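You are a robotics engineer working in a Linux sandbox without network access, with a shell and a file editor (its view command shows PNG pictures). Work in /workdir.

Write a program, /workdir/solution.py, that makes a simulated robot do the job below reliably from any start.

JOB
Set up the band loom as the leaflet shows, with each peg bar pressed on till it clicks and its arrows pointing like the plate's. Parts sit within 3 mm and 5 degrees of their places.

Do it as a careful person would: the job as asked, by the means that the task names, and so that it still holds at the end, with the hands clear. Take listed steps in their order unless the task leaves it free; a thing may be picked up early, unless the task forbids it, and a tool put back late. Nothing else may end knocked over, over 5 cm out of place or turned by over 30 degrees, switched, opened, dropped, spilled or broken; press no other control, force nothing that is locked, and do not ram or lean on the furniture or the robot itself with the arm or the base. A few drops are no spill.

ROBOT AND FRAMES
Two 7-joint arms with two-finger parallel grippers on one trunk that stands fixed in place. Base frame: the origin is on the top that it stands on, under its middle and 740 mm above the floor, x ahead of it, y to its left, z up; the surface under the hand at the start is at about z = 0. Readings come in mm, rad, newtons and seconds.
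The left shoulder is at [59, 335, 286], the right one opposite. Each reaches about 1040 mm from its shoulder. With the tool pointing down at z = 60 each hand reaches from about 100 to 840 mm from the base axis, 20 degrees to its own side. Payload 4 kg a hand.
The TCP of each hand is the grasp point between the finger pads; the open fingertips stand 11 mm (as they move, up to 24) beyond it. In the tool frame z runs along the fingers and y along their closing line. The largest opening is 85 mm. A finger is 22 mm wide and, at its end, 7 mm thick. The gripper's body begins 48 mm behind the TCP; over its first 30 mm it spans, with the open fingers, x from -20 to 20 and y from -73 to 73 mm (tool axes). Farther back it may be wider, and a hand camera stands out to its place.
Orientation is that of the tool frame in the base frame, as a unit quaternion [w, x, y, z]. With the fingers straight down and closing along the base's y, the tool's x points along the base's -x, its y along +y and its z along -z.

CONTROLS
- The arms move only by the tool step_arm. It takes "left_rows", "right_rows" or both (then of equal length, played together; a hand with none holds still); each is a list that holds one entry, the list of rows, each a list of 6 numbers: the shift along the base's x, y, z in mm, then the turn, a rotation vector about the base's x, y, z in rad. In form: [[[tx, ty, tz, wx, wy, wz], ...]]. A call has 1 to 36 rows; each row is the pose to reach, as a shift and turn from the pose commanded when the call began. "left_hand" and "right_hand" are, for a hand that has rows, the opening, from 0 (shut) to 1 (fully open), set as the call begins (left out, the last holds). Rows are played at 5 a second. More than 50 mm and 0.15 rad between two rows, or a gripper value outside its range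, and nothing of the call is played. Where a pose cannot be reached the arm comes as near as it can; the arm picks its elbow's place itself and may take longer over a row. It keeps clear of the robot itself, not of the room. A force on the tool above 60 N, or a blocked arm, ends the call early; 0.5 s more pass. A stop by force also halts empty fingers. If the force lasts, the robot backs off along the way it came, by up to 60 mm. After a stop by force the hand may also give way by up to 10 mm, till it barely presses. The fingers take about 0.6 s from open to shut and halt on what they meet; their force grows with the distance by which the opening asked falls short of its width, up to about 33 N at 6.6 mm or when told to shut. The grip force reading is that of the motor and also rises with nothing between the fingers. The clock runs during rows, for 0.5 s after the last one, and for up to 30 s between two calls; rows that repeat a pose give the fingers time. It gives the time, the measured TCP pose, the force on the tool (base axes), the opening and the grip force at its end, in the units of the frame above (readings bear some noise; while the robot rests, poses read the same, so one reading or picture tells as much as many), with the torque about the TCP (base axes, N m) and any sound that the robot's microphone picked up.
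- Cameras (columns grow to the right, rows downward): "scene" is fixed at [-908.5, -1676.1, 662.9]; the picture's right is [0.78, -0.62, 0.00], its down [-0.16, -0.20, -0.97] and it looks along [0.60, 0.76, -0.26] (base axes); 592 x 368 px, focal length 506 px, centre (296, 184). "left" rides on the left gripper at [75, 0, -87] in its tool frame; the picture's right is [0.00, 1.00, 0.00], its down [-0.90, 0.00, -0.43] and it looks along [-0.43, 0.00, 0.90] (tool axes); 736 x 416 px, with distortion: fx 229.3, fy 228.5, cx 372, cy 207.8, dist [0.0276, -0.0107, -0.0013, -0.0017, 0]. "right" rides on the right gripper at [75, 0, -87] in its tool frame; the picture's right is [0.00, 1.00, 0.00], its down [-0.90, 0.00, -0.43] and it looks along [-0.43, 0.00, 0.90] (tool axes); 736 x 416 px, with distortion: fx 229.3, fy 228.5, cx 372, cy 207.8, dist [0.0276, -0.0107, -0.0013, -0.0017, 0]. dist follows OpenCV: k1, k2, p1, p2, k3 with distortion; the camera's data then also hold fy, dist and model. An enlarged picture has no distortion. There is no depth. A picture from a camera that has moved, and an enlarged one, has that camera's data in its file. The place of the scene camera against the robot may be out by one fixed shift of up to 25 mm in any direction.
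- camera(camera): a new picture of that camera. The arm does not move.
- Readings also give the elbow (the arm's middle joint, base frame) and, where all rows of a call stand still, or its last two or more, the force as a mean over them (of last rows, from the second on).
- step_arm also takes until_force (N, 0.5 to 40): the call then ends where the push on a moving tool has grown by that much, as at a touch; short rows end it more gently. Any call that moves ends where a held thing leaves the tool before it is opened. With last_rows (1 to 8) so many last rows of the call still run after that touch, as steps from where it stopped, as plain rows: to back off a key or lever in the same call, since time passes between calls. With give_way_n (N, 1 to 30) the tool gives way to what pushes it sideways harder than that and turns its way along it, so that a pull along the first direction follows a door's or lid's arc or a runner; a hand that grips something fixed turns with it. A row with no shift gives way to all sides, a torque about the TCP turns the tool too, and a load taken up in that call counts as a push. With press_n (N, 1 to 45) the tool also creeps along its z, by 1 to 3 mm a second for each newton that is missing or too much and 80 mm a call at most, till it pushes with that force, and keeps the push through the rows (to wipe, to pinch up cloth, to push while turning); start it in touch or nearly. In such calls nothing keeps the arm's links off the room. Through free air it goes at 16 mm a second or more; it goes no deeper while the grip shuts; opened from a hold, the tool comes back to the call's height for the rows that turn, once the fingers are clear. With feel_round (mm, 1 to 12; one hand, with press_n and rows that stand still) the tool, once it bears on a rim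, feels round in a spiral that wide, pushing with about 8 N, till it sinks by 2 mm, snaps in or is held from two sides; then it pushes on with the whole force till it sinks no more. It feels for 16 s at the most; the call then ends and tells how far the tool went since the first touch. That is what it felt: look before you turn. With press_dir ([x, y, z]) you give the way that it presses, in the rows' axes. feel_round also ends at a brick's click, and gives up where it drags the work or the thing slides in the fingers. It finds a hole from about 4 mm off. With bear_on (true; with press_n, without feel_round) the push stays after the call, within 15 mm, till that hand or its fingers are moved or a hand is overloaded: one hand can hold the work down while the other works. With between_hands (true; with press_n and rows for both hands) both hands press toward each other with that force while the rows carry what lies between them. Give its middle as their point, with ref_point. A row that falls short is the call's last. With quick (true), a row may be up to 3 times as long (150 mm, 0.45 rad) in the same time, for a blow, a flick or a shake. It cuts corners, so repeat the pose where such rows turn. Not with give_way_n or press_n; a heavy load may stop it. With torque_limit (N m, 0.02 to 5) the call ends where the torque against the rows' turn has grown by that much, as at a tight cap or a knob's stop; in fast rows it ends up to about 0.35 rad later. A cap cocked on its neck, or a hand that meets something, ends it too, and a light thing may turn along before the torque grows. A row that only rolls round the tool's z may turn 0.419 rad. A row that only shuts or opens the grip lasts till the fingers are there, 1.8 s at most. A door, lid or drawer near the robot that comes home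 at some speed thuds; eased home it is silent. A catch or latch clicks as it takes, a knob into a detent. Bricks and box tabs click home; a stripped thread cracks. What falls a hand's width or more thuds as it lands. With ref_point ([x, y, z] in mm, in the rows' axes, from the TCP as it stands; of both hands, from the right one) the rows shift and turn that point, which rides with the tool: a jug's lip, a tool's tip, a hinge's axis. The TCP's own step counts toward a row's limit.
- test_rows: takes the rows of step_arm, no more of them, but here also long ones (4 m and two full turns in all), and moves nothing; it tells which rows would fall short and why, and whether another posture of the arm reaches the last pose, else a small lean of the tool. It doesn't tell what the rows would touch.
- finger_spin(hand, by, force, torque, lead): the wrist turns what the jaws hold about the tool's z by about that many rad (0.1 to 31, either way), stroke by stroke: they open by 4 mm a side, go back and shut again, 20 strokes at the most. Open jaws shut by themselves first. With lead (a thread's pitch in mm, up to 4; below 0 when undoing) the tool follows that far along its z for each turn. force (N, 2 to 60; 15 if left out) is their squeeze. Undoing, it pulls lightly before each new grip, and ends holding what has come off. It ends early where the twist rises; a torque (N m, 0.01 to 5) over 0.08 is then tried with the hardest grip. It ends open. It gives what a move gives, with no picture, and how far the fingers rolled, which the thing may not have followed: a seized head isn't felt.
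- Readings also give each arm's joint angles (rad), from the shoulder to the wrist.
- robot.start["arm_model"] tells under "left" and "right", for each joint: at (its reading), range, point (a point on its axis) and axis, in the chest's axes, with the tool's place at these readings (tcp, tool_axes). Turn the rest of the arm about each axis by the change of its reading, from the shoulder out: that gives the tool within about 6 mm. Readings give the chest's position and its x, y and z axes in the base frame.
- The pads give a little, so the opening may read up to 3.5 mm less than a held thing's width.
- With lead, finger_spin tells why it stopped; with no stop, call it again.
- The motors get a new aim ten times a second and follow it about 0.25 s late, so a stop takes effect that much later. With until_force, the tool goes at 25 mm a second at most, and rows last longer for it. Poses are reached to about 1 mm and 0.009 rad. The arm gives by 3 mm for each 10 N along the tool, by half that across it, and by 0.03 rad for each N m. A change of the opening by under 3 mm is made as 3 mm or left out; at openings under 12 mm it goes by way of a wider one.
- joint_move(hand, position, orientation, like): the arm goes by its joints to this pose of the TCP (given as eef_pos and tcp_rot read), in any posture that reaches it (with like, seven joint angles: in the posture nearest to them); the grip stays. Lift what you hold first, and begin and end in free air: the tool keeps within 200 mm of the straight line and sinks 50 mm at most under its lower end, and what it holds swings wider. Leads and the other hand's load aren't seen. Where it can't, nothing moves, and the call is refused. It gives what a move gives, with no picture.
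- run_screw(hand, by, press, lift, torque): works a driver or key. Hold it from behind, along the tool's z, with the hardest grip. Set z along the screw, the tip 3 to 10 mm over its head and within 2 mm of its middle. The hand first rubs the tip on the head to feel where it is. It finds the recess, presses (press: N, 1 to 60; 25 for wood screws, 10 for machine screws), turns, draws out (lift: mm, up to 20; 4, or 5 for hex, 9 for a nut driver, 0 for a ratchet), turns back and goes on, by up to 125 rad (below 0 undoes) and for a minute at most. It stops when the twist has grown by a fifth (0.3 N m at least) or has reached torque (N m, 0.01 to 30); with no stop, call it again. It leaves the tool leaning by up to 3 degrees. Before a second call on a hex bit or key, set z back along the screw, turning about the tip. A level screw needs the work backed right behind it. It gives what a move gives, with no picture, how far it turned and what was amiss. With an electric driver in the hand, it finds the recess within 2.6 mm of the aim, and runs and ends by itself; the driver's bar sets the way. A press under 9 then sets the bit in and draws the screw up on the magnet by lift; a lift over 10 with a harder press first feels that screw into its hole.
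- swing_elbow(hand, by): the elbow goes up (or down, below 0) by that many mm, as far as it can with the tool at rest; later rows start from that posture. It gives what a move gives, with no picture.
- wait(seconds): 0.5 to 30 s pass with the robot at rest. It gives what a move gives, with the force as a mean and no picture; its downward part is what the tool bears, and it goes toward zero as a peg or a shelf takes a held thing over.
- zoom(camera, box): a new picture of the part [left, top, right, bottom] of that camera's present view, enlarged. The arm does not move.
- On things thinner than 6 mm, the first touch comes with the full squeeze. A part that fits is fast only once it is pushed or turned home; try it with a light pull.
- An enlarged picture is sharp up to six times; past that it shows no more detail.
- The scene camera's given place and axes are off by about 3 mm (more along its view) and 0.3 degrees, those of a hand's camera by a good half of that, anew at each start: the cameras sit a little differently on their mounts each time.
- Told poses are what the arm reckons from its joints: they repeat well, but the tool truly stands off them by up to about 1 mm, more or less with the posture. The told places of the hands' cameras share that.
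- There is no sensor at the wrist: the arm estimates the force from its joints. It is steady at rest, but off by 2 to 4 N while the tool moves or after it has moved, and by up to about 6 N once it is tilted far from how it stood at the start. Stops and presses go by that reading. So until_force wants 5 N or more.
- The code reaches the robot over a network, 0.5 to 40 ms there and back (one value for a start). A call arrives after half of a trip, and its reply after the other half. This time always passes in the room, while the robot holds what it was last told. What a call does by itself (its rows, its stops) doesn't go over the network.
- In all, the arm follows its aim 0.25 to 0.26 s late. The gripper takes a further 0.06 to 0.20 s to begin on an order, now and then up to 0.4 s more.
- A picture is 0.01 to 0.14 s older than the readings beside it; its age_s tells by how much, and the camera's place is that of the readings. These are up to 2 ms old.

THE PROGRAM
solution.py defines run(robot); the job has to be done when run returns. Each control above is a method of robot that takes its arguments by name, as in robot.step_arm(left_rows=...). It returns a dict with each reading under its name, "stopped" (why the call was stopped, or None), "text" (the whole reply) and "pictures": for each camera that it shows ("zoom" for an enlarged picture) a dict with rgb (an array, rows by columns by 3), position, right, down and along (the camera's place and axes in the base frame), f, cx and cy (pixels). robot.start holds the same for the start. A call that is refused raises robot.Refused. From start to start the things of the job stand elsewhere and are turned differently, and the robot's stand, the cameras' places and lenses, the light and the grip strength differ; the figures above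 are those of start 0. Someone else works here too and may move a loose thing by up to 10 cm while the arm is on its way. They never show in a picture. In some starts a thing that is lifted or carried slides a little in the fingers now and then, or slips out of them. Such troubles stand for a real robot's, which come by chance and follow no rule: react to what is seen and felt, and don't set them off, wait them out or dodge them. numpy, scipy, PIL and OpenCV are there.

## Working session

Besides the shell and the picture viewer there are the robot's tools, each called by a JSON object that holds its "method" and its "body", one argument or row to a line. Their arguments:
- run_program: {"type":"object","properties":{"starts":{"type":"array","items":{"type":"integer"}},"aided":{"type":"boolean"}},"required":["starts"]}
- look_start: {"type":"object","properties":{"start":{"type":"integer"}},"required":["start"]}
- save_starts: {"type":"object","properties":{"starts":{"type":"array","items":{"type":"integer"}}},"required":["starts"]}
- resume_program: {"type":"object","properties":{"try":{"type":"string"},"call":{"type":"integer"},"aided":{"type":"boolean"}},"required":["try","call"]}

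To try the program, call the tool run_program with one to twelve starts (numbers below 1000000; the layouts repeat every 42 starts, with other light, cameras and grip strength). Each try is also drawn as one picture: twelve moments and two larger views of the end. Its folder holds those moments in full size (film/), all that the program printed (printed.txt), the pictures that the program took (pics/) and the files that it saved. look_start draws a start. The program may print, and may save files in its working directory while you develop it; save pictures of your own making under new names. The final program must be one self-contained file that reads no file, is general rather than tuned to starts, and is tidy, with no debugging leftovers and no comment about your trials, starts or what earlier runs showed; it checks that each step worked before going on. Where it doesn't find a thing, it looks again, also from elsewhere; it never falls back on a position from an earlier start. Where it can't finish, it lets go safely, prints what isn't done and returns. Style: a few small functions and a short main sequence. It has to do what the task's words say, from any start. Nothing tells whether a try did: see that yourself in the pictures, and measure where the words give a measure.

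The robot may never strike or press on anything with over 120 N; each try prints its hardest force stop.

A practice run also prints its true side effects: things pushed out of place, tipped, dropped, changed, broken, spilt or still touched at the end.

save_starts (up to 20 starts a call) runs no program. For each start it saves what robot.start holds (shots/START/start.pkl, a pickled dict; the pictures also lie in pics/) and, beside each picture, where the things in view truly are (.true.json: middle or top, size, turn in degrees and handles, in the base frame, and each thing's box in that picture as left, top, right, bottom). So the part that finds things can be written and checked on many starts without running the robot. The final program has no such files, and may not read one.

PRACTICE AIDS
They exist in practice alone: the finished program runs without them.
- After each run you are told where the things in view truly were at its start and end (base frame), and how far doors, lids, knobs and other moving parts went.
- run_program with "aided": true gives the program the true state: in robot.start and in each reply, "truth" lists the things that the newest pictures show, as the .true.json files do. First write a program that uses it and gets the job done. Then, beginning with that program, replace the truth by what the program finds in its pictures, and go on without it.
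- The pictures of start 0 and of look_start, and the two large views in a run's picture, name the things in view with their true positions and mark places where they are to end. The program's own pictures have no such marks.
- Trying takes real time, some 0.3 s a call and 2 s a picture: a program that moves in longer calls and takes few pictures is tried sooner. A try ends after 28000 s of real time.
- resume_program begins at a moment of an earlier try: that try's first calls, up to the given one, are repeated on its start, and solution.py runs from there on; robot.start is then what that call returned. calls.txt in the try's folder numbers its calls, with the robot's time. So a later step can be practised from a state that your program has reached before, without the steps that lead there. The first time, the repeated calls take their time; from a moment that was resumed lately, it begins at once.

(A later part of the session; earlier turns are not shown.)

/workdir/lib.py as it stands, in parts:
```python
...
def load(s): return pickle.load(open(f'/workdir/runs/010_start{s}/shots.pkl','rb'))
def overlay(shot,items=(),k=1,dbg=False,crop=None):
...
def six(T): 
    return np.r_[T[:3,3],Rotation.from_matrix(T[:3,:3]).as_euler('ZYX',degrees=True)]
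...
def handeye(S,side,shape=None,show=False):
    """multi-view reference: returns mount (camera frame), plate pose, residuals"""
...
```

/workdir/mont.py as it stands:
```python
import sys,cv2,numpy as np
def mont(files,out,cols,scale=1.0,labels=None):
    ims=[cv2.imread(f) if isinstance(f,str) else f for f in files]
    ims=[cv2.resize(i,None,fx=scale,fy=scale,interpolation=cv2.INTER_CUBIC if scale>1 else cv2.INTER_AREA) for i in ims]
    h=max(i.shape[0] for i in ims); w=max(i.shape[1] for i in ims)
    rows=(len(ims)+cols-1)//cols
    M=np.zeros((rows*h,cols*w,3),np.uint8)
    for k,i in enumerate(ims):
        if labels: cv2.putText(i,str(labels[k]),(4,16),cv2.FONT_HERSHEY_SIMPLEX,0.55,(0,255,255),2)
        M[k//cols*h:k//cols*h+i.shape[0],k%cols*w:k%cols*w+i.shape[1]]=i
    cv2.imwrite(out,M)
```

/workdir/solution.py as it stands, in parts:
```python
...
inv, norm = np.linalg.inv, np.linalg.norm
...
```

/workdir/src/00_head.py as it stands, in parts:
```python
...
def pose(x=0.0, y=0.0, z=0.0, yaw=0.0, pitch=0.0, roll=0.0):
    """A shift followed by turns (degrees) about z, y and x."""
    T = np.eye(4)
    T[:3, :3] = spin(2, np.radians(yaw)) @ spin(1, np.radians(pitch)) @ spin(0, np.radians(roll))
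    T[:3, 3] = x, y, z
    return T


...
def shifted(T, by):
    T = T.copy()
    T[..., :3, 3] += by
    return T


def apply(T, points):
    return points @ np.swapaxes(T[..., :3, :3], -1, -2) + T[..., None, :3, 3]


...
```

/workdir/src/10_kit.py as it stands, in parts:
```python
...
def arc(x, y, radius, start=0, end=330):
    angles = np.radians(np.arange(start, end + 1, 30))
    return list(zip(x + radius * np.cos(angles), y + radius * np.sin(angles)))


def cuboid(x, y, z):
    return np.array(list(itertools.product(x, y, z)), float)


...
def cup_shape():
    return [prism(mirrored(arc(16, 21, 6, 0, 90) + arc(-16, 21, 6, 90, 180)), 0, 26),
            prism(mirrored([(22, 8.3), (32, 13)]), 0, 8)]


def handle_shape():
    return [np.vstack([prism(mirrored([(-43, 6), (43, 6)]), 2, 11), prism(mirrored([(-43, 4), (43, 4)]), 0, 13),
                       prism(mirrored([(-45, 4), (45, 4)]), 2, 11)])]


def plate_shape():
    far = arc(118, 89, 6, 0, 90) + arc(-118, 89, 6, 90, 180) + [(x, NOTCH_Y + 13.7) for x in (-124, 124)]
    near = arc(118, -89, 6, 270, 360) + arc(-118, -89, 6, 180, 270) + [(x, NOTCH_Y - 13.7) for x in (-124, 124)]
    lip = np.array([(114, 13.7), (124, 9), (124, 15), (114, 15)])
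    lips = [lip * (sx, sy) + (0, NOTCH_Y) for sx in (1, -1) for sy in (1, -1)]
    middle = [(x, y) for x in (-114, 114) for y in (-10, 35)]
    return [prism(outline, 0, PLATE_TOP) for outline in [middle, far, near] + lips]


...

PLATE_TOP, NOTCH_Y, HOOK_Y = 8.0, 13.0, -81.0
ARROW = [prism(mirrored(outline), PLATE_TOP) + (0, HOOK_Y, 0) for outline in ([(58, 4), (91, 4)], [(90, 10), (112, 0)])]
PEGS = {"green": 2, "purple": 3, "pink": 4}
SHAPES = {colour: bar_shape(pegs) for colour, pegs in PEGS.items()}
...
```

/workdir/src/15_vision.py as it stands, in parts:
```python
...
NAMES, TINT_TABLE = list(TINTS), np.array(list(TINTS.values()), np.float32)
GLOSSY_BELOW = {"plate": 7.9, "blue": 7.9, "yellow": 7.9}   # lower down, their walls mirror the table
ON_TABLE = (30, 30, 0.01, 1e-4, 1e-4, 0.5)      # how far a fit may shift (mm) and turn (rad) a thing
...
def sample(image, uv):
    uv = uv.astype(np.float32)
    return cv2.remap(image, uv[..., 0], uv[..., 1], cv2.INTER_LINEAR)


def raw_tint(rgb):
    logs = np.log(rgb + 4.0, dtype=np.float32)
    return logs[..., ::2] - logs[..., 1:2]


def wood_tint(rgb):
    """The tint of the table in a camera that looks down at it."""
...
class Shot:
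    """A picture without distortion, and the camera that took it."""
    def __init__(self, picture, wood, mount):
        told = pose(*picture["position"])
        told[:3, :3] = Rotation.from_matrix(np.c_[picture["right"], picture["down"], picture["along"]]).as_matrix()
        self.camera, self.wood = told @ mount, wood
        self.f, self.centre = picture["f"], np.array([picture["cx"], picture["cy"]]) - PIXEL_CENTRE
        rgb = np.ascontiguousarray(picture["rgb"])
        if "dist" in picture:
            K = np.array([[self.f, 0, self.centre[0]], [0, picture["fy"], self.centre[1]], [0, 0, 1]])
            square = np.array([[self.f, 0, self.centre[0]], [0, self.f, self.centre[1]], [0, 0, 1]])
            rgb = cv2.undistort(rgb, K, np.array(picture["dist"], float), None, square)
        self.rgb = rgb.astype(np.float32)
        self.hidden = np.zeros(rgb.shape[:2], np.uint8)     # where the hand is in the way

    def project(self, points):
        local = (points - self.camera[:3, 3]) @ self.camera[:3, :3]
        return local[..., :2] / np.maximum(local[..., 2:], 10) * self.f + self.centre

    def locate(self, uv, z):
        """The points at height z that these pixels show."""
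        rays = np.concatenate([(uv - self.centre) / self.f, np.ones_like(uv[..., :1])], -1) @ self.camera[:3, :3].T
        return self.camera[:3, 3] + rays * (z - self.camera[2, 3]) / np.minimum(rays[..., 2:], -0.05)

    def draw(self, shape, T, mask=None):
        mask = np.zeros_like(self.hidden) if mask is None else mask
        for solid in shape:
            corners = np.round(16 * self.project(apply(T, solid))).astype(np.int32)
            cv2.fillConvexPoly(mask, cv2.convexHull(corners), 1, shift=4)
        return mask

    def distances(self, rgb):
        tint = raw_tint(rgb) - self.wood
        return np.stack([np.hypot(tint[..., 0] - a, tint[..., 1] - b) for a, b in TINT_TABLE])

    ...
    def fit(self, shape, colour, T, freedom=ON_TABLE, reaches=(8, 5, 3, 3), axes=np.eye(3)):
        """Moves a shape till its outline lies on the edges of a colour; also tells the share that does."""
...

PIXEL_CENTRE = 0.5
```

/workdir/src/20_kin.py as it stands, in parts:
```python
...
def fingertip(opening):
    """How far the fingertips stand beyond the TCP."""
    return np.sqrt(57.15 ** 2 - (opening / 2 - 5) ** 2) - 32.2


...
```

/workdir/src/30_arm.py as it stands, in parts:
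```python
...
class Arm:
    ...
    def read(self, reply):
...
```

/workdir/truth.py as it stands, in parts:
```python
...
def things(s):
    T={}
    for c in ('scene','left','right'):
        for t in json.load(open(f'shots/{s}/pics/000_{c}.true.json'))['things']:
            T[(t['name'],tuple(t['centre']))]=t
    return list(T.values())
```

View /workdir/v/a.png

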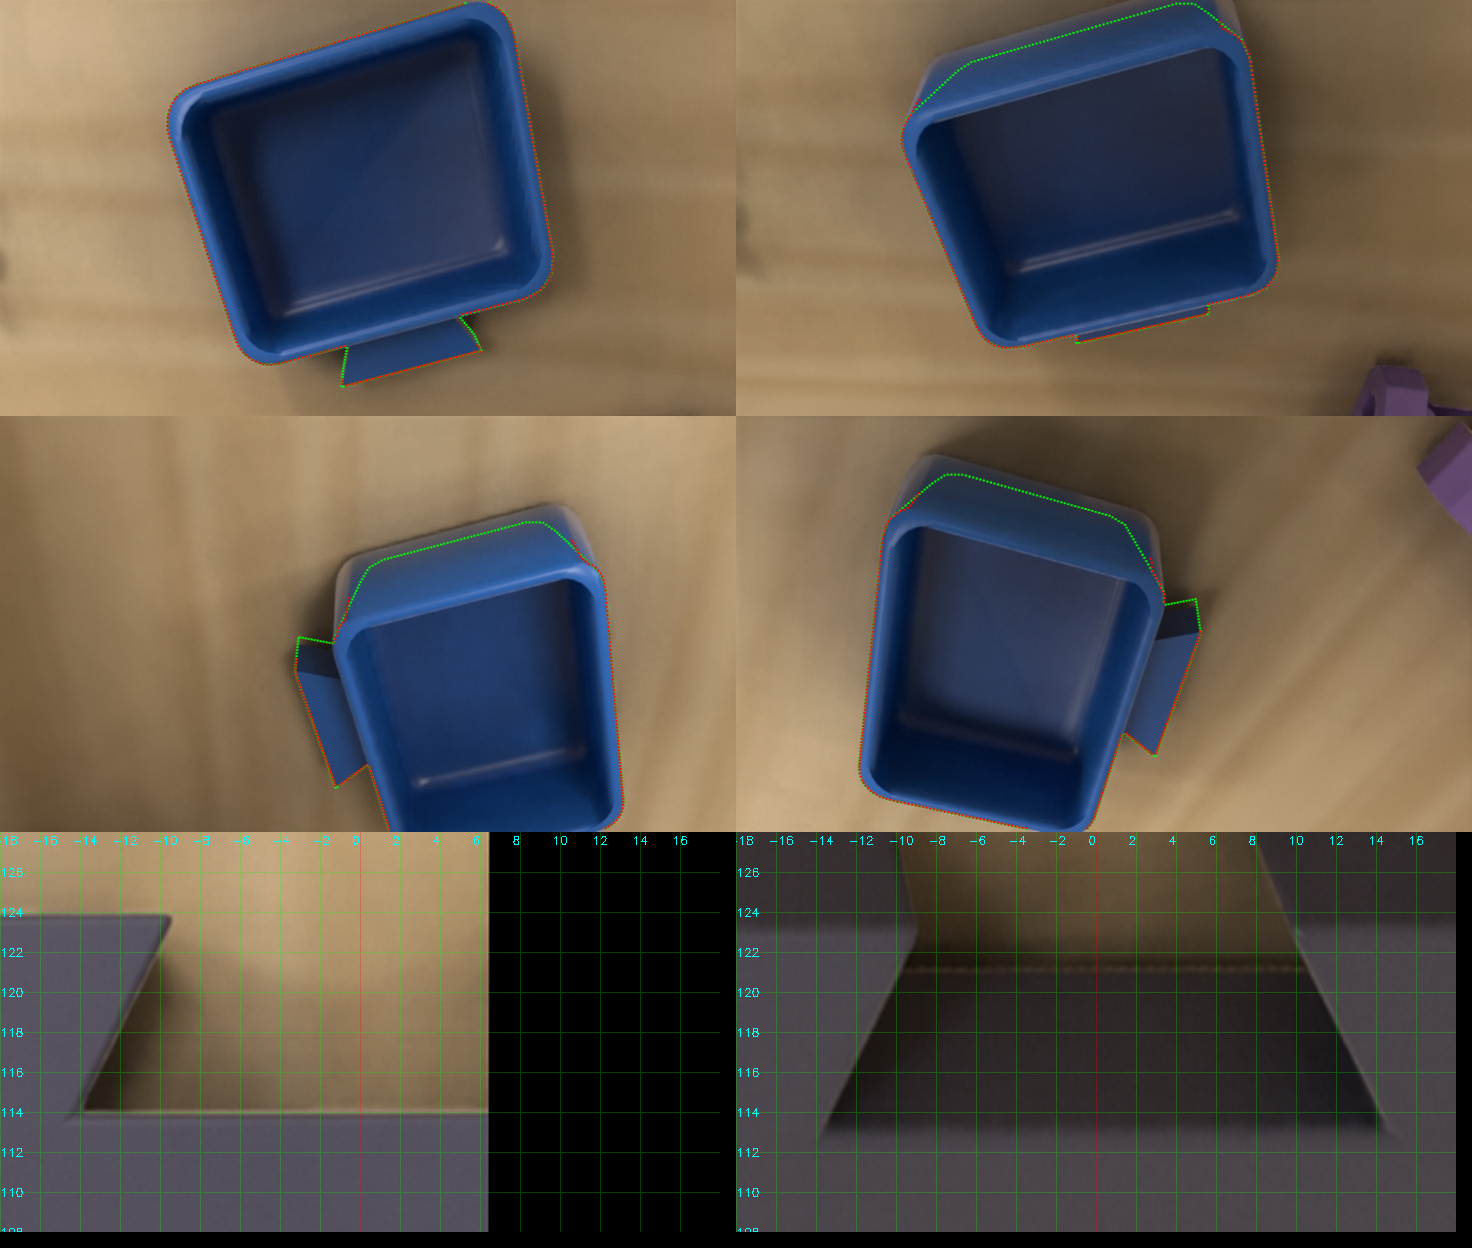

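```bash
cd /workdir && python3 - <<'E'
s=open('src/10_kit.py').read()
s=s.replace("arc(16, 21, 6, 0, 90) + arc(-16, 21, 6, 90, 180)","arc(16.3, 21.3, 5.6, 0, 90) + arc(-16.3, 21.3, 5.6, 90, 180)")
s=s.replace("[(22, 8.3), (32, 13)]), 0, 8)","[(21, 7.8), (32, 13.2)]), 0, 13)")
s=s.replace("NOTCH_Y + 13.7","NOTCH_Y + 14.1").replace("NOTCH_Y - 13.7","NOTCH_Y - 14.1").replace("[(114, 13.7), (124, 9), (124, 15), (114, 15)]","[(114, 14.1), (124, 9.3), (124, 16), (114, 16)]")
s=s.replace("[(-43, 6), (43, 6)]","[(-43, 5.9), (43, 5.9)]").replace("(-45, 4), (45, 4)","(-44.8, 4), (44.8, 4)")
s=s.replace('''

PLATE_TOP, NOTCH_Y''','''

def hand_shape(opening):
    """What the hand hides from its camera, in the tool frame."""
    tip, half = fingertip(opening), opening / 2
    finger = [cuboid((-11, 11), (half + 0.5, half + 14), (tip - 45, tip + 1)),
              np.vstack([cuboid((-16, 16), (half + 1, half + 28), (tip - 42,)), cuboid((-22, 22), (10, 75), (-70,))])]
    return finger + [solid * (1, -1, 1) for solid in finger] + [cuboid((-35, 35), (-45, 45), (-62, -75))]


PLATE_TOP, NOTCH_Y''')
s+='''LYING = [pose(z=8, roll=roll) @ pose(z=-13) for roll in (90, -90)]
RESTS = {colour: [pose()] + LYING if colour in PEGS else [pose()] for colour in SHAPES}    # ways to lie still
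CORNERS = {colour: np.vstack(shape) for colour, shape in SHAPES.items()}
'''
open('src/10_kit.py','w').write(s)
s=open('src/15_vision.py').read()
s=s.replace('"blue": 7.9, "yellow": 7.9','"blue": 12.9, "yellow": 12.9')
s=s.replace('''

PIXEL_CENTRE = 0.5
''','').replace("- PIXEL_CENTRE","- 0.5")
s+='''

# ---------------------------------------------------------------- finding things

@dataclass(eq=False)
class Part:
    colour: str
    pose: np.ndarray
    score: float = 1.0      # how well it matched its picture
    grain: float = 0.0      # mm per pixel there

    @property
    def centre(self):
        corners = CORNERS[self.colour]
        return apply(self.pose, (corners.min(0) + corners.max(0))[None] / 2)[0]


def blobs(shot, colour):
    """Masks of the patches of a colour that are about as large as its thing and wholly in view."""
    own = ((shot.labels == NAMES.index(colour)) & (shot.hidden == 0)).astype(np.uint8)
    length = np.ptp(CORNERS[colour][:, 0])
    for contour in cv2.findContours(own, cv2.RETR_EXTERNAL, cv2.CHAIN_APPROX_NONE)[0]:
        if len(contour) < 25:
            continue
        rim = shot.locate(contour[:, 0].astype(float), 10)
        if 0.55 * length < 2 * cv2.minEnclosingCircle(rim[:, :2].astype(np.float32))[1] < 1.4 * length + 50:
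            yield cv2.drawContours(np.zeros_like(own), [contour], 0, 1, -1), contour[:, 0].astype(float)


def overlap(shot, colour, T, blob):
    drawn = shot.draw(SHAPES[colour], T)
    return cv2.countNonZero(drawn & blob) / max(cv2.countNonZero(drawn | blob), 1)


def guesses(shot, colour, contour):
    """Resting poses whose outlines have about the extent of a contour, in every direction."""
    angles = np.radians(np.arange(0, 360, 15))
    rays = np.array([np.cos(angles), np.sin(angles)])
    middle = (contour.min(0) + contour.max(0)) / 2
    turns = np.array([pose(*shot.locate(middle, 10)[:2], yaw=yaw) for yaw in range(0, 360, 10)])
    found = []
    for rest in RESTS[colour]:
        misfit = (contour @ rays).max(0) - (shot.project(apply(turns @ rest, CORNERS[colour])) @ rays).max(1)
        shift = misfit @ rays.T / 12
        cost = (misfit - shift @ rays).std(1)
        for k in np.flatnonzero((cost < np.roll(cost, 1)) & (cost <= np.roll(cost, -1))):
            found.append((cost[k], shifted(turns[k] @ rest, shot.locate(middle + shift[k], 10) - shot.locate(middle, 10))))
    found.sort(key=lambda guess: guess[0])
    return [T for cost, T in found[:6] if cost < 2 * found[0][0] + 0.5]


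def shaft_contrast(shot, T):
    """How much a thin line ahead of the hook's handle stands out from its sides."""
    line = np.array([[(x, y, 6.5) for x in range(52, 90, 2)] for y in (-7, 0, 7)], float)
    tint = raw_tint(sample(shot.rgb, shot.project(apply(T, line))))[..., 1]
    return np.median(tint[1] - np.maximum(tint[0], tint[2]))


def identify(shot, colour, blob, contour):
    """The resting pose that explains a blob best."""
    grain = norm(shot.locate(contour[0], 10) - shot.camera[:3, 3]) / shot.f
    reach = int(2 + 4 / grain)
    fits = [shot.fit(SHAPES[colour], colour, T, reaches=(reach, reach // 2 + 1, 3))[0]
            for T in guesses(shot, colour, contour)]
    best = max(fits, key=lambda T: overlap(shot, colour, T, blob))
    if colour == "orange":
        best = max((best, best @ pose(yaw=180)), key=lambda T: shaft_contrast(shot, T))
    return Part(colour, best, overlap(shot, colour, best, blob), grain)


def find_parts(shot, colours):
    found = []
    wood = (shot.labels == 0).astype(np.uint8)
    for colour in colours:
        for blob, contour in blobs(shot, colour):
            ring = cv2.dilate(blob, np.ones((11, 11))) - cv2.dilate(blob, np.ones((7, 7)))
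            if cv2.countNonZero(ring & wood) > 0.4 * cv2.countNonZero(ring):
                found.append(identify(shot, colour, blob, contour))
    return found
'''
open('src/15_vision.py','w').write(s)
E
cat >> lib.py <<'E'
NOM=pose(75.1,-.09,-87.58,90,0,-25.48)
TN={'green':'short peg bar','purple':'medium peg bar','pink':'long peg bar','blue':'band cup','yellow':'band cup','orange':'band hook','plate':'loom plate'}
def shots_of(s,names='s'):
    S=load(s);out=[];W={};M={}
    for p in S:
        side=p['side']
        if side not in W:
            W[side]=wood_tint(p['rgb']);h=handeye(S,side);M[side]=h[0] if h else np.eye(4)
        if p['name'] in names:
            sh=Shot(p,W[side],M[side]);sh.draw(hand_shape(85),Shot(p,0,np.eye(4)).camera@inv(NOM),sh.hidden);sh.side=side;out.append(sh)
    from truth import things
    T={(t['name'],tuple(t['centre'])):t for p in S for t in p['truth']}
    T.update({(t['name'],tuple(t['centre'])):t for t in things(s)})
    return out,list(T.values())
def judge(p,T):
    c=p.centre if p.colour!='orange' else apply(p.pose,np.array([[27,1,7.]]))[0]
    ts=[t for t in T if t['name']==TN[p.colour]]
    if not ts:return 999,0,0
    t=min(ts,key=lambda t:norm(np.array(t['centre'][:2])-c[:2]));e=six(p.pose)
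    return norm(np.array(t['centre'][:2])-c[:2]),(e[3]-t['yaw']+180)%360-180,e[5]
E
cat > t.py <<'E'
from lib import *
ims=[]
for s in (5,8,12,17,20,21):
    shots,T=shots_of(s)
    for sh in shots:
        t0=time.time();F=find_parts(sh,SHAPES);t0=time.time()-t0
        print(s,sh.side,'%.1fs'%t0,' '.join('%s%.2f/%.0f/%.0f/%.0f'%(p.colour[:2],p.score,*judge(p,T)) for p in F))
        if s in(5,20):
            sh.rgb[sh.hidden>0]+=30
            ims.append(overlay(sh,[(SHAPES[p.colour],p.pose) for p in F],1))
mont(ims,'v/a.png',2)
E
python3 t.py
```

```text
5 left 0.2s gr0.80/333/-20/90 gr0.78/237/-74/90 pu0.75/1/-0/90 pu0.79/1/179/-90 pu0.82/1/-180/-90 pi0.88/1/0/90 pi0.83/135/113/90 ye0.81/2/-180/0
5 right 0.3s gr0.64/146/-156/-90 gr0.68/1/-2/90 gr0.70/1/179/-90 pu0.53/462/109/90 pu0.56/2/180/-90 pu0.75/1/-0/90 pi0.45/251/-95/-90 pi0.74/1/0/90 pi0.84/3/179/-90 bl0.81/1/-180/0 ye0.09/581/125/0 ye0.28/368/35/-0 or0.33/719/176/-0 or0.79/1/-0/-0 pl0.01/840/170/0
5 left 0.3s gr0.77/236/-73/90 gr0.80/1/-179/-90 pu0.64/1/180/-90 pu0.67/0/179/-90 pu0.69/1/-0/90 pi0.82/1/0/90 pi0.82/135/112/90 ye0.39/16/56/0 pl0.95/1/-0/0
5 right 0.4s gr0.73/168/-150/-90 gr0.62/4/1/90 gr0.62/5/-3/90 gr0.72/2/179/-90 pu0.36/19/168/-90 pu0.62/3/179/-90 pu0.64/3/-180/-90 pi0.38/270/68/90 pi0.67/3/1/90 pi0.70/6/179/-90 bl0.47/11/64/-0 or0.54/2/-1/0 pl0.94/2/-0/-0
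8 left 0.3s gr0.81/1/-0/90 gr0.79/189/-116/-90 pu0.58/2/0/90 pu0.68/1/-0/90 pu0.76/1/1/90 pu0.69/1/-180/-90 pi0.81/259/142/-90 pi0.83/0/1/90 ye0.77/3/178/0 or0.15/478/44/0 pl0.51/73/98/-0
8 right 0.3s gr0.12/538/-45/0 gr0.61/291/-15/-90 gr0.85/1/0/90 pu0.47/497/-82/90 pu0.68/2/-0/90 pi0.83/2/0/90 pi0.82/1/-180/-90 bl0.25/714/-86/0 ye0.03/619/-104/-0 ye0.19/423/-94/0
8 left 0.4s gr0.73/2/-5/90 gr0.74/189/-114/-90 gr0.83/1/180/-90 gr0.83/1/0/90 pu0.57/5/3/0 pu0.41/1/1/90 pu0.62/2/-179/-90 pu0.64/1/179/-90 pu0.67/1/-0/90 pi0.75/258/142/-90 pi0.73/2/179/-90 bl0.81/1/-180/-0 ye0.77/3/-180/0 or0.15/451/-128/0 or0.82/2/-0/-0 pl0.93/1/0/0 pl0.29/463/-100/0
8 right 0.4s gr0.20/295/113/-90 gr0.69/2/-180/-90 gr0.78/1/-179/-90 gr0.78/1/-1/90 pu0.55/2/1/90 pu0.55/1/-0/90 pi0.49/274/-167/90 pi0.75/2/-179/-90 pi0.70/1/-0/90 bl0.72/12/-82/-0 ye0.28/440/-154/0 or0.15/435/126/0 or0.80/2/-0/-0 pl0.28/485/-78/-0 pl0.78/50/0/0
12 left 0.4s gr0.61/146/111/90 gr0.61/1/-179/-90 gr0.81/1/180/-90 pu0.61/1/180/-90 pu0.60/2/0/90 pu0.61/2/-180/-90 pu0.60/0/0/90 pi0.80/1/-179/-90 pi0.81/1/180/-90 pi0.79/2/-0/90 ye0.79/1/180/0 or0.11/342/178/0 or0.09/301/-39/-0 or0.87/2/0/-0 pl0.92/1/1/-0
12 right 0.2s gr0.66/768/-87/-0 gr0.57/214/76/90 pu0.44/325/123/-90 pi0.46/672/156/-90 bl0.24/710/158/0
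12 left 0.3s gr0.72/145/111/90 gr0.76/1/0/90 pu0.70/0/-180/-90 pu0.77/1/0/90 pu0.71/2/-180/-90 pu0.78/1/-0/90 pi0.85/1/-180/-90 ye0.54/2/180/0 ye0.09/287/42/0 or0.20/334/-63/-0 or0.93/2/0/-0
12 left 0.4s gr0.56/1/1/90 gr0.73/1/-179/-90 gr0.78/0/-180/-90 gr0.77/1/-1/90 pu0.58/1/177/-90 pu0.53/7/8/-0 pu0.72/1/0/90 pu0.70/1/0/90 pi0.78/1/3/90 pi0.78/2/-1/90 pi0.80/1/-0/90 bl0.79/2/180/0 ye0.73/2/179/-0 or0.07/343/-47/-0 pl0.90/1/1/0 pl0.29/538/78/-0
12 right 0.3s gr0.11/447/-155/-0 gr0.63/225/76/90 gr0.77/2/179/-90 gr0.83/2/-179/-90 pu0.51/340/39/-90 pu0.57/2/180/-90 pu0.67/2/-180/-90 pi0.40/236/156/-90 pi0.60/1/-180/-90 bl0.82/2/179/0 ye0.16/617/-148/0 ye0.21/414/68/0 or0.36/1095/132/-0 or0.68/905/81/0
17 left 0.3s gr0.41/123/46/-90 pu0.58/1/-0/90 pu0.59/7/-3/0 pu0.63/0/1/90 pu0.65/1/180/-90 pi0.74/5/0/0 pi0.77/1/0/90 ye0.78/2/-179/-0 ye0.02/291/-155/0 or0.05/328/167/0 or0.88/1/1/0 pl0.94/1/-0/-0
17 right 0.2s gr0.69/654/44/90 gr0.62/138/-170/90 pu0.46/471/98/-90 pi0.46/773/-173/90 bl0.22/636/-178/0 ye0.16/340/112/0 or0.35/922/-99/0
17 left 0.2s gr0.73/1/178/-90 gr0.76/124/-140/90 pu0.70/1/-179/-90 pu0.67/1/-179/-90 pu0.72/1/0/90 pu0.72/1/180/-90 pi0.78/1/-0/90 pi0.85/2/180/-90 ye0.82/3/-180/-0 or0.05/291/-5/-0
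17 left 0.4s gr0.57/120/-141/90 gr0.81/1/-1/90 gr0.81/1/0/90 gr0.79/1/-180/-90 pu0.25/0/31/-0 pu0.52/1/1/90 pu0.59/2/179/-90 pu0.58/6/-179/-0 pu0.69/1/0/90 pu0.60/1/-180/-90 pi0.68/2/0/90 pi0.77/0/-180/-90 pi0.77/1/-0/90 bl0.84/1/-180/0 ye0.74/2/-178/0 or0.09/264/2/0 pl0.89/0/-0/0
17 right 0.4s gr0.62/147/-40/-90 gr0.73/1/0/90 gr0.74/2/-1/90 gr0.80/1/-1/90 pu0.54/491/-176/-0 pu0.62/2/1/90 pu0.81/1/0/90 pi0.41/362/21/-90 pi0.83/1/179/-90 pi0.83/3/-0/90 bl0.83/0/180/-0 ye0.12/526/162/0 ye0.20/359/-178/0 or0.37/942/-15/-0 or0.66/820/-61/0
20 left 0.2s gr0.39/5/-107/0 gr0.72/0/-178/-90 pu0.74/1/180/-90 pu0.79/1/-0/90 pu0.75/1/-0/90 pu0.75/1/1/90 ye0.83/1/-180/0
20 right 0.4s gr0.17/389/-88/0 gr0.64/140/-97/90 gr0.61/0/-0/90 gr0.72/2/178/-90 gr0.72/2/0/90 pu0.55/430/-10/-0 pu0.54/3/179/-90 pi0.47/310/-99/-90 pi0.79/2/1/90 bl0.80/2/180/0 ye0.28/423/-126/0 or0.87/2/0/0 pl0.28/122/-1/0
20 left 0.3s gr0.80/1/180/-90 gr0.77/1/180/-90 pu0.56/1/-3/90 pu0.70/1/-1/90 pu0.65/1/-179/-90 pu0.68/2/179/-90 pi0.81/143/-52/90 pi0.84/1/0/90 pi0.80/2/0/90 ye0.77/2/179/0 or0.04/504/-115/0
20 right 0.4s gr0.75/158/-61/90 gr0.54/15/1/-90 gr0.47/11/19/-90 gr0.85/1/-180/-90 gr0.45/0/70/-90 pu0.62/9/173/-0 pu0.53/1/179/-90 pi0.65/7/-1/-0 pi0.75/3/-180/-90 pi0.80/0/-180/-90 pi0.88/144/-52/90 bl0.70/7/-2/-0 or0.72/1/-0/-0 pl0.30/533/102/-0 pl0.93/2/-0/-0
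21 left 0.1s gr0.81/1/179/-90 gr0.41/252/152/-90 pu0.76/2/-180/-90 pu0.78/1/0/90 pu0.80/1/-180/-90 ye0.86/3/-180/-0 or0.08/399/161/-0 or0.83/3/-0/-0
21 right 0.4s gr0.65/232/102/-90 gr0.76/1/0/90 gr0.64/2/1/90 gr0.77/1/179/-90 pu0.46/373/-123/-90 pu0.52/2/1/90 pu0.64/1/-180/-90 pi0.46/492/-174/-90 pi0.87/1/0/90 pi0.53/21/0/90 pi0.82/1/1/90 bl0.76/6/-90/0 ye0.25/327/-144/-0 or0.34/1151/18/-0
21 left 0.3s gr0.70/1/-3/90 gr0.78/256/-96/-90 pu0.67/3/0/90 pu0.64/0/-0/90 pu0.71/1/-180/-90 pu0.66/1/-0/90 pi0.81/1/-0/90 pi0.57/21/-0/90 ye0.66/1/146/0 or0.02/387/30/-0 or0.78/2/-0/0 pl0.32/485/-104/-0
21 right 0.4s gr0.75/250/-71/90 gr0.61/1/4/90 gr0.61/2/-179/-90 gr0.79/255/83/90 pu0.52/2/1/90 pu0.41/6/179/0 pu0.56/3/1/-0 pi0.36/509/-17/90 pi0.77/0/-180/-90 pi0.68/3/2/90 pi0.78/1/-0/90 pi0.78/2/180/-90 bl0.61/9/-95/-0 pl0.91/1/-0/0
```

View /workdir/v/a.png

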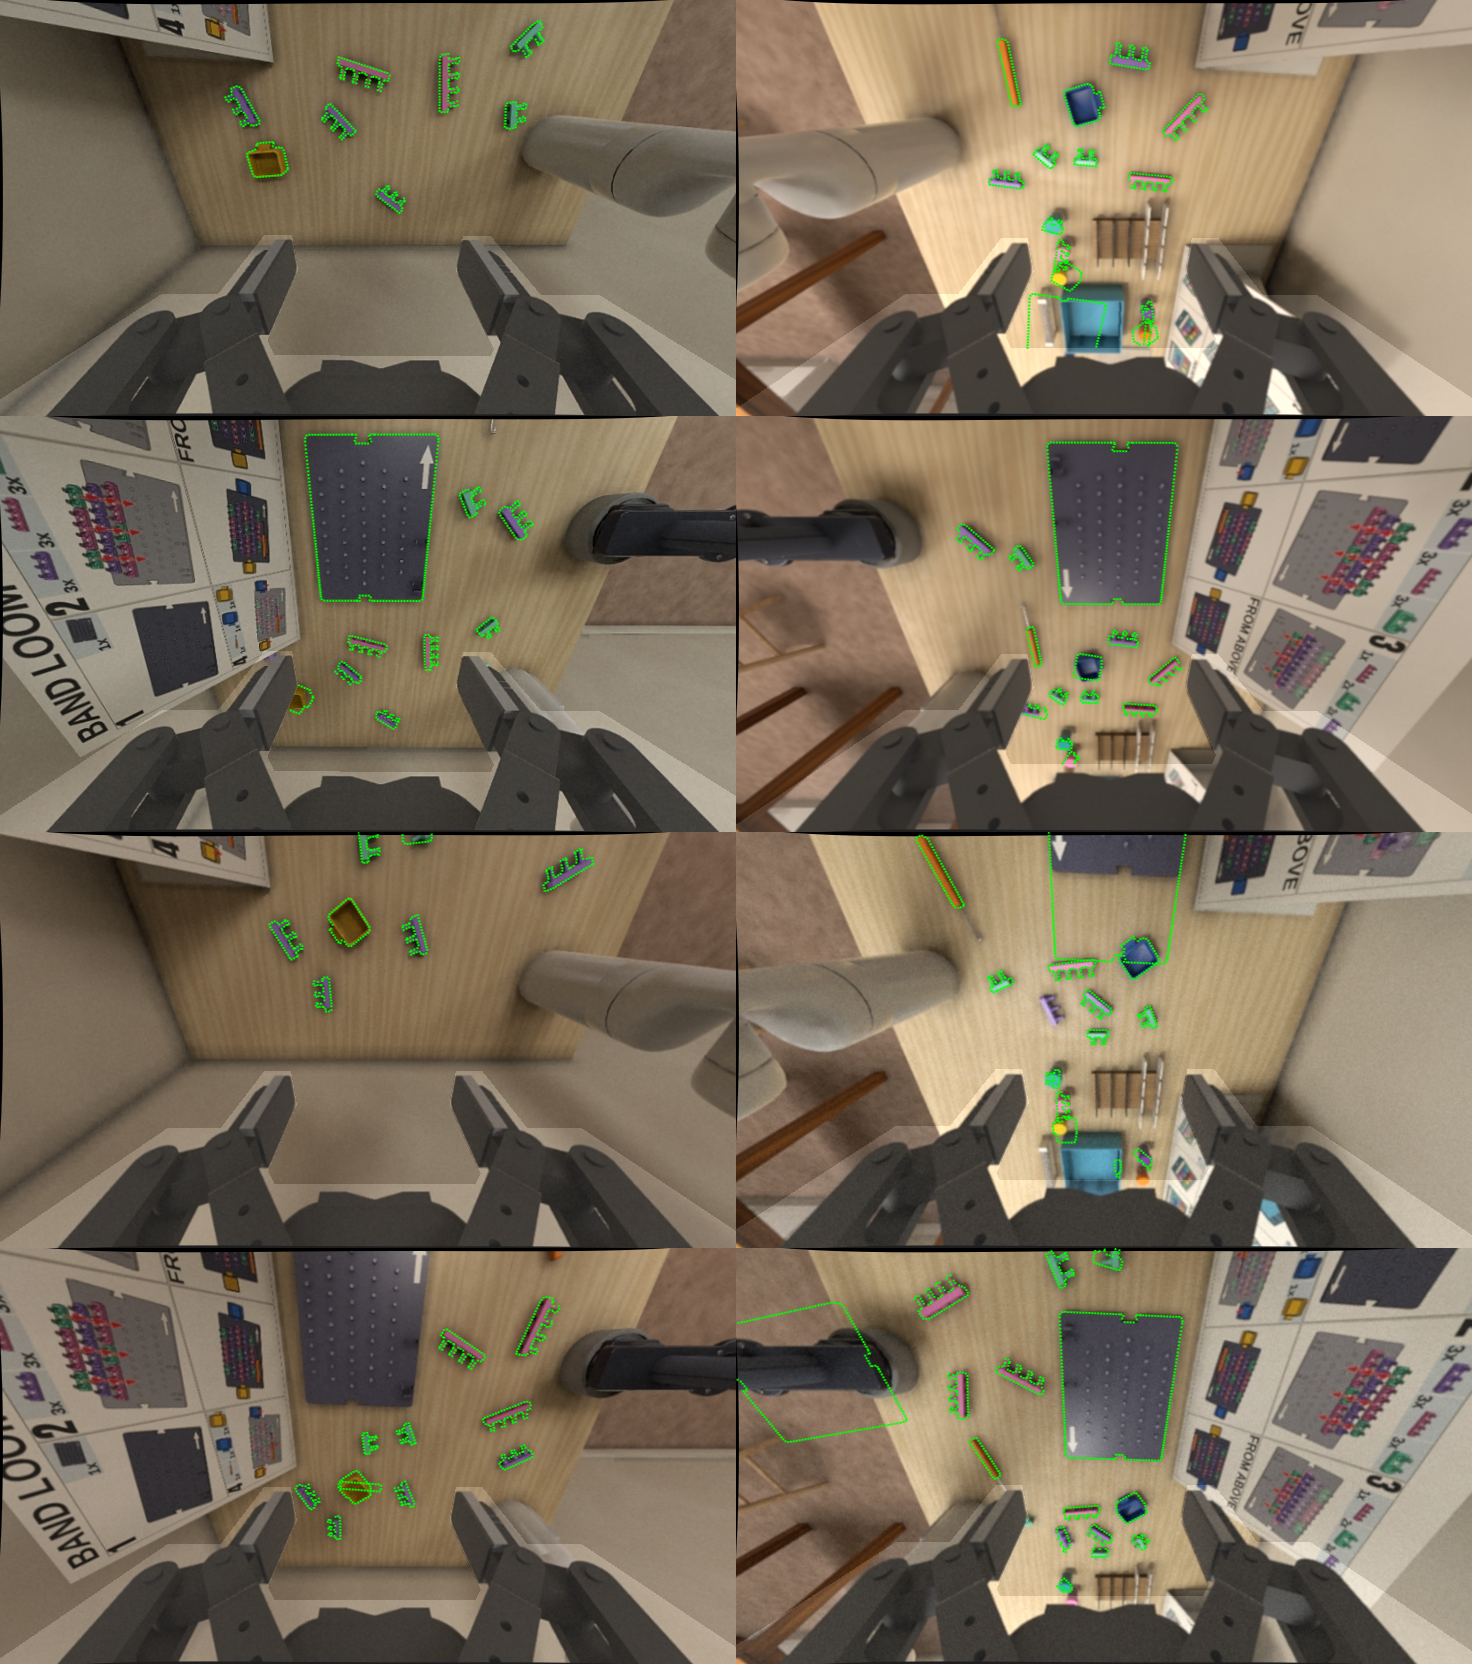

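```bash
cd /workdir && python3 - <<'E'
s=open('src/15_vision.py').read()
s=s.replace("np.hypot(tint[..., 0] - a, tint[..., 1] - b)","np.hypot(1.7 * (tint[..., 0] - a), tint[..., 1] - b)")
open('src/15_vision.py','w').write(s)
E
cat > t.py <<'E'
from lib import *
ims=[]
pal=np.array([(110,170,200),(230,230,230),(90,60,60),(90,200,60),(200,60,140),(170,90,240),(220,90,0),(0,220,240),(0,120,255),(170,170,0),(0,0,0)],np.uint8)
x,y=np.meshgrid(np.arange(850,-120,-4.),np.arange(950,-900,-4.),indexing='ij');G=np.stack([x,y,0*x],-1)
for s in (5,8,12,17,20,21):
    shots,T=shots_of(s);Ls=[]
    for sh in shots:
        lab=np.where(sh.hidden>0,0,sh.labels+1).astype(np.uint8);uv=sh.project(G).astype(np.float32)
        Ls.append(cv2.remap(lab,uv[...,0],uv[...,1],cv2.INTER_NEAREST).astype(int)-1)
    Ls=np.array(Ls);d=np.array([np.where(L<0,1e9,norm(G-sh.camera[:3,3],axis=-1)) for L,sh in zip(Ls,shots)])
    best=np.take_along_axis(Ls,d.argmin(0)[None],0)[0];best[(Ls==0).any(0)]=0
    ims.append(cv2.resize(pal[best],None,fx=1.6,fy=1.6,interpolation=0))
    print(s,[ (round(float((sh.rgb[...,0]>251).mean()),3),round(float((sh.rgb[...,1]>251).mean()),3)) for sh in shots])
mont(ims,'v/a.png',2,labels=[5,8,12,17,20,21])
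E
python3 t.py
```

```text
5 [(0.0, 0.0), (0.003, 0.0), (0.0, 0.0), (0.0, 0.0)]
8 [(0.0, 0.0), (0.0, 0.0), (0.0, 0.0), (0.0, 0.0)]
12 [(0.0, 0.0), (0.058, 0.0), (0.0, 0.0), (0.0, 0.0), (0.036, 0.003)]
17 [(0.0, 0.0), (0.0, 0.0), (0.0, 0.0), (0.0, 0.0), (0.0, 0.0)]
20 [(0.0, 0.0), (0.0, 0.0), (0.0, 0.0), (0.0, 0.0)]
21 [(0.0, 0.0), (0.0, 0.0), (0.0, 0.0), (0.001, 0.0)]
```

View /workdir/v/a.png

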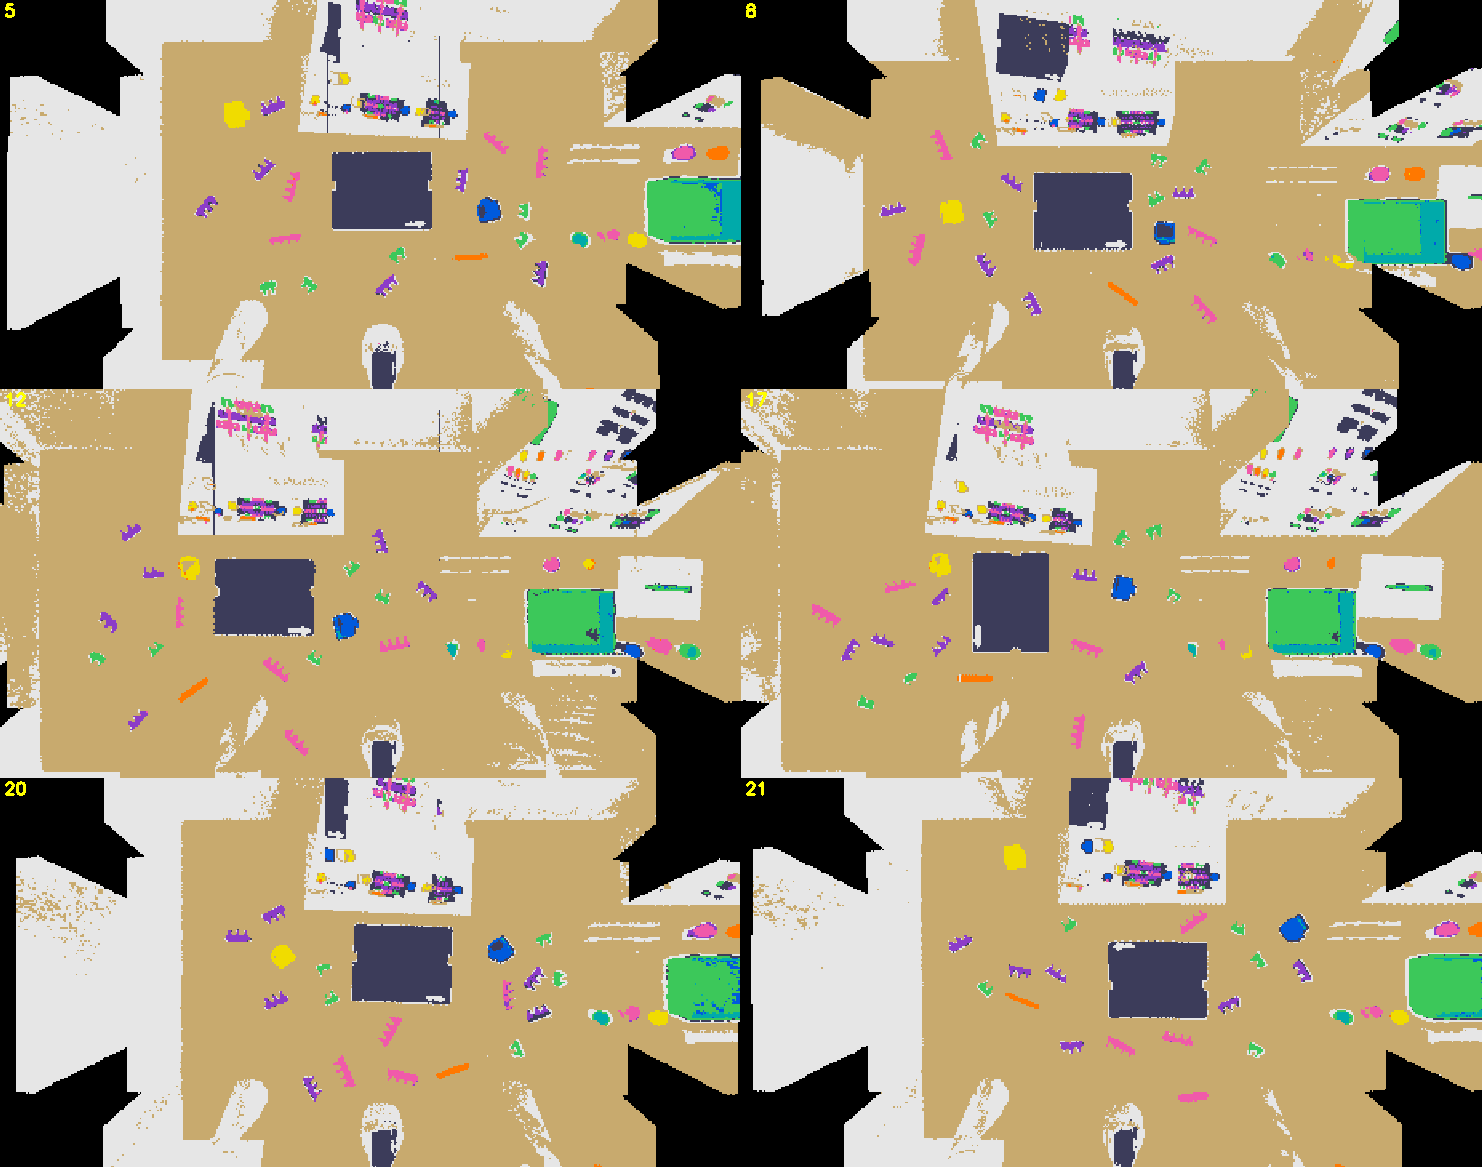

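```bash
cd /workdir && cat > t.py <<'E'
from lib import *
def profile(sh,axis):
    t=np.arange(380,1000,3.);o=np.arange(150,620,10.) if axis==1 else sh.camera[1,3]+np.arange(-350,350,10.)
    G=np.zeros((len(o),len(t),3));G[...,axis]=t;G[...,1-axis]=o[:,None]
    uv=sh.project(G);rgb=sample(sh.rgb,uv);seen=sample(1-sh.hidden,uv)>0
    b=raw_tint(rgb)[...,1]-sh.wood[1];g=np.log(rgb[...,1]+4)
    r=lambda a,k:np.roll(a,-k,1)
    ok=r(seen,8)&r(seen,-8)&seen&(np.abs(r(b,-8))<.08)
    step=np.clip((r(b,2)+r(b,5))/2-(r(b,-4)+r(b,-8))/2,-.1,.15);dark=np.clip((r(g,-8)+r(g,8))/2-g,-.1,.3)
    ok[:,:8]=ok[:,-8:]=0
    a=(step*ok).sum(0)/np.maximum(ok.sum(0),12);d=(dark*ok).sum(0)/np.maximum(ok.sum(0),12)
    s=a+d/2;k=s.argmax();s2=np.where(np.abs(t-t[k])>30,s,0)
    return '%4.0f s%.2f(a%.2f d%.2f n%d) 2nd %.0f %.2f'%(t[k],s[k],a[k],d[k],ok[:,k].sum(),t[s2.argmax()],s2.max())
for s in (5,8,12,17,20,21):
    shots,T=shots_of(s)
    for sh in shots: print(s,sh.side[0],'%4.0f'%sh.camera[1,3],'| y',profile(sh,1),'| x',profile(sh,0))
shots,T=shots_of(5);sh=shots[2]
lo=sh.locate(np.array([299,222.]),0);print(lo)
for z in(250,260,270,280,290):p=sh.locate(np.array([72,336.]),z);print(p,norm(p-lo))
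E
python3 t.py
```

```text
5 l  256 | y  548 s0.29(a0.14 d0.30 n36) 2nd 425 0.03 | x  749 s0.28(a0.14 d0.30 n28) 2nd 584 0.07
5 r -253 | y  380 s0.00(a0.00 d0.00 n0) 2nd 380 0.00 | x  746 s0.28(a0.14 d0.29 n36) 2nd 506 0.10
5 l  -24 | y  548 s0.27(a0.14 d0.26 n47) 2nd 431 0.04 | x  509 s0.18(a0.10 d0.18 n47) 2nd 542 0.09
5 r   26 | y  380 s0.00(a0.00 d0.00 n0) 2nd 380 0.00 | x  509 s0.21(a0.13 d0.14 n43) 2nd 968 0.07
8 l  254 | y  647 s0.29(a0.14 d0.30 n35) 2nd 503 0.04 | x  698 s0.29(a0.14 d0.30 n21) 2nd 482 0.13
8 r -255 | y  380 s0.00(a0.00 d0.00 n0) 2nd 380 0.00 | x  698 s0.27(a0.12 d0.30 n40) 2nd 485 0.06
8 l  -26 | y  443 s0.06(a0.03 d0.05 n36) 2nd 509 0.05 | x  482 s0.27(a0.13 d0.27 n46) 2nd 917 0.11
8 r   26 | y  380 s0.00(a0.00 d0.00 n0) 2nd 380 0.00 | x  701 s0.28(a0.13 d0.29 n13) 2nd 485 0.15
12 l  253 | y  851 s0.26(a0.14 d0.25 n39) 2nd 503 0.13 | x  482 s0.25(a0.13 d0.25 n45) 2nd 923 0.09
12 r -256 | y  380 s0.00(a0.00 d0.00 n0) 2nd 380 0.00 | x  695 s0.24(a0.11 d0.24 n11) 2nd 482 0.16
12 l  545 | y  848 s0.29(a0.14 d0.30 n34) 2nd 497 0.08 | x  698 s0.28(a0.13 d0.30 n27) 2nd 485 0.08
12 l  -28 | y  512 s0.11(a0.05 d0.10 n23) 2nd 554 0.03 | x  698 s0.30(a0.15 d0.30 n23) 2nd 482 0.16
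12 r   26 | y  380 s0.00(a0.00 d0.00 n0) 2nd 380 0.00 | x  695 s0.27(a0.12 d0.30 n38) 2nd 482 0.08
17 l  254 | y  851 s0.26(a0.14 d0.24 n34) 2nd 458 0.07 | x  476 s0.17(a0.15 d0.05 n27) 2nd 755 0.08
17 r -255 | y  380 s0.00(a0.00 d0.00 n0) 2nd 380 0.00 | x  701 s0.24(a0.13 d0.23 n14) 2nd 482 0.17
17 l  531 | y  848 s0.29(a0.14 d0.30 n27) 2nd 437 0.09 | x  701 s0.26(a0.12 d0.29 n24) 2nd 482 0.06
17 l  -26 | y  449 s0.09(a0.04 d0.10 n30) 2nd 578 0.04 | x  698 s0.29(a0.14 d0.30 n29) 2nd 461 0.09
17 r   26 | y  380 s0.00(a0.00 d0.00 n0) 2nd 380 0.00 | x  701 s0.27(a0.12 d0.30 n41) 2nd 458 0.07
20 l  252 | y  497 s0.29(a0.14 d0.30 n47) 2nd 833 0.00 | x  749 s0.28(a0.13 d0.30 n25) 2nd 515 0.07
20 r -254 | y  380 s0.00(a0.00 d0.00 n0) 2nd 380 0.00 | x  746 s0.28(a0.13 d0.29 n40) 2nd 509 0.07
20 l  -28 | y  500 s0.26(a0.14 d0.24 n47) 2nd 380 0.00 | x  512 s0.20(a0.10 d0.21 n34) 2nd 545 0.07
20 r   26 | y  380 s0.00(a0.00 d0.00 n0) 2nd 380 0.00 | x  515 s0.15(a0.12 d0.07 n48) 2nd 407 0.07
21 l  254 | y  500 s0.29(a0.14 d0.30 n47) 2nd 404 0.01 | x  752 s0.27(a0.12 d0.30 n30) 2nd 428 0.04
21 r -253 | y  380 s0.00(a0.00 d0.00 n0) 2nd 380 0.00 | x  749 s0.28(a0.13 d0.30 n34) 2nd 815 0.07
21 l  -26 | y  500 s0.27(a0.14 d0.25 n47) 2nd 410 0.01 | x  533 s0.24(a0.12 d0.24 n39) 2nd 749 0.14
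21 r   29 | y  380 s0.00(a0.00 d0.00 n0) 2nd 380 0.00 | x  533 s0.29(a0.15 d0.29 n34) 2nd 929 0.05
[526.35 209.43   0.  ]
[706.39 214.75 250.  ] 308.1292213246423
[686.19 200.32 260.  ] 305.3403450424444
[666.   185.89 270.  ] 304.88408212030146
[645.8  171.46 280.  ] 306.7708406827962
[625.6  157.03 290.  ] 310.9579743298304
```

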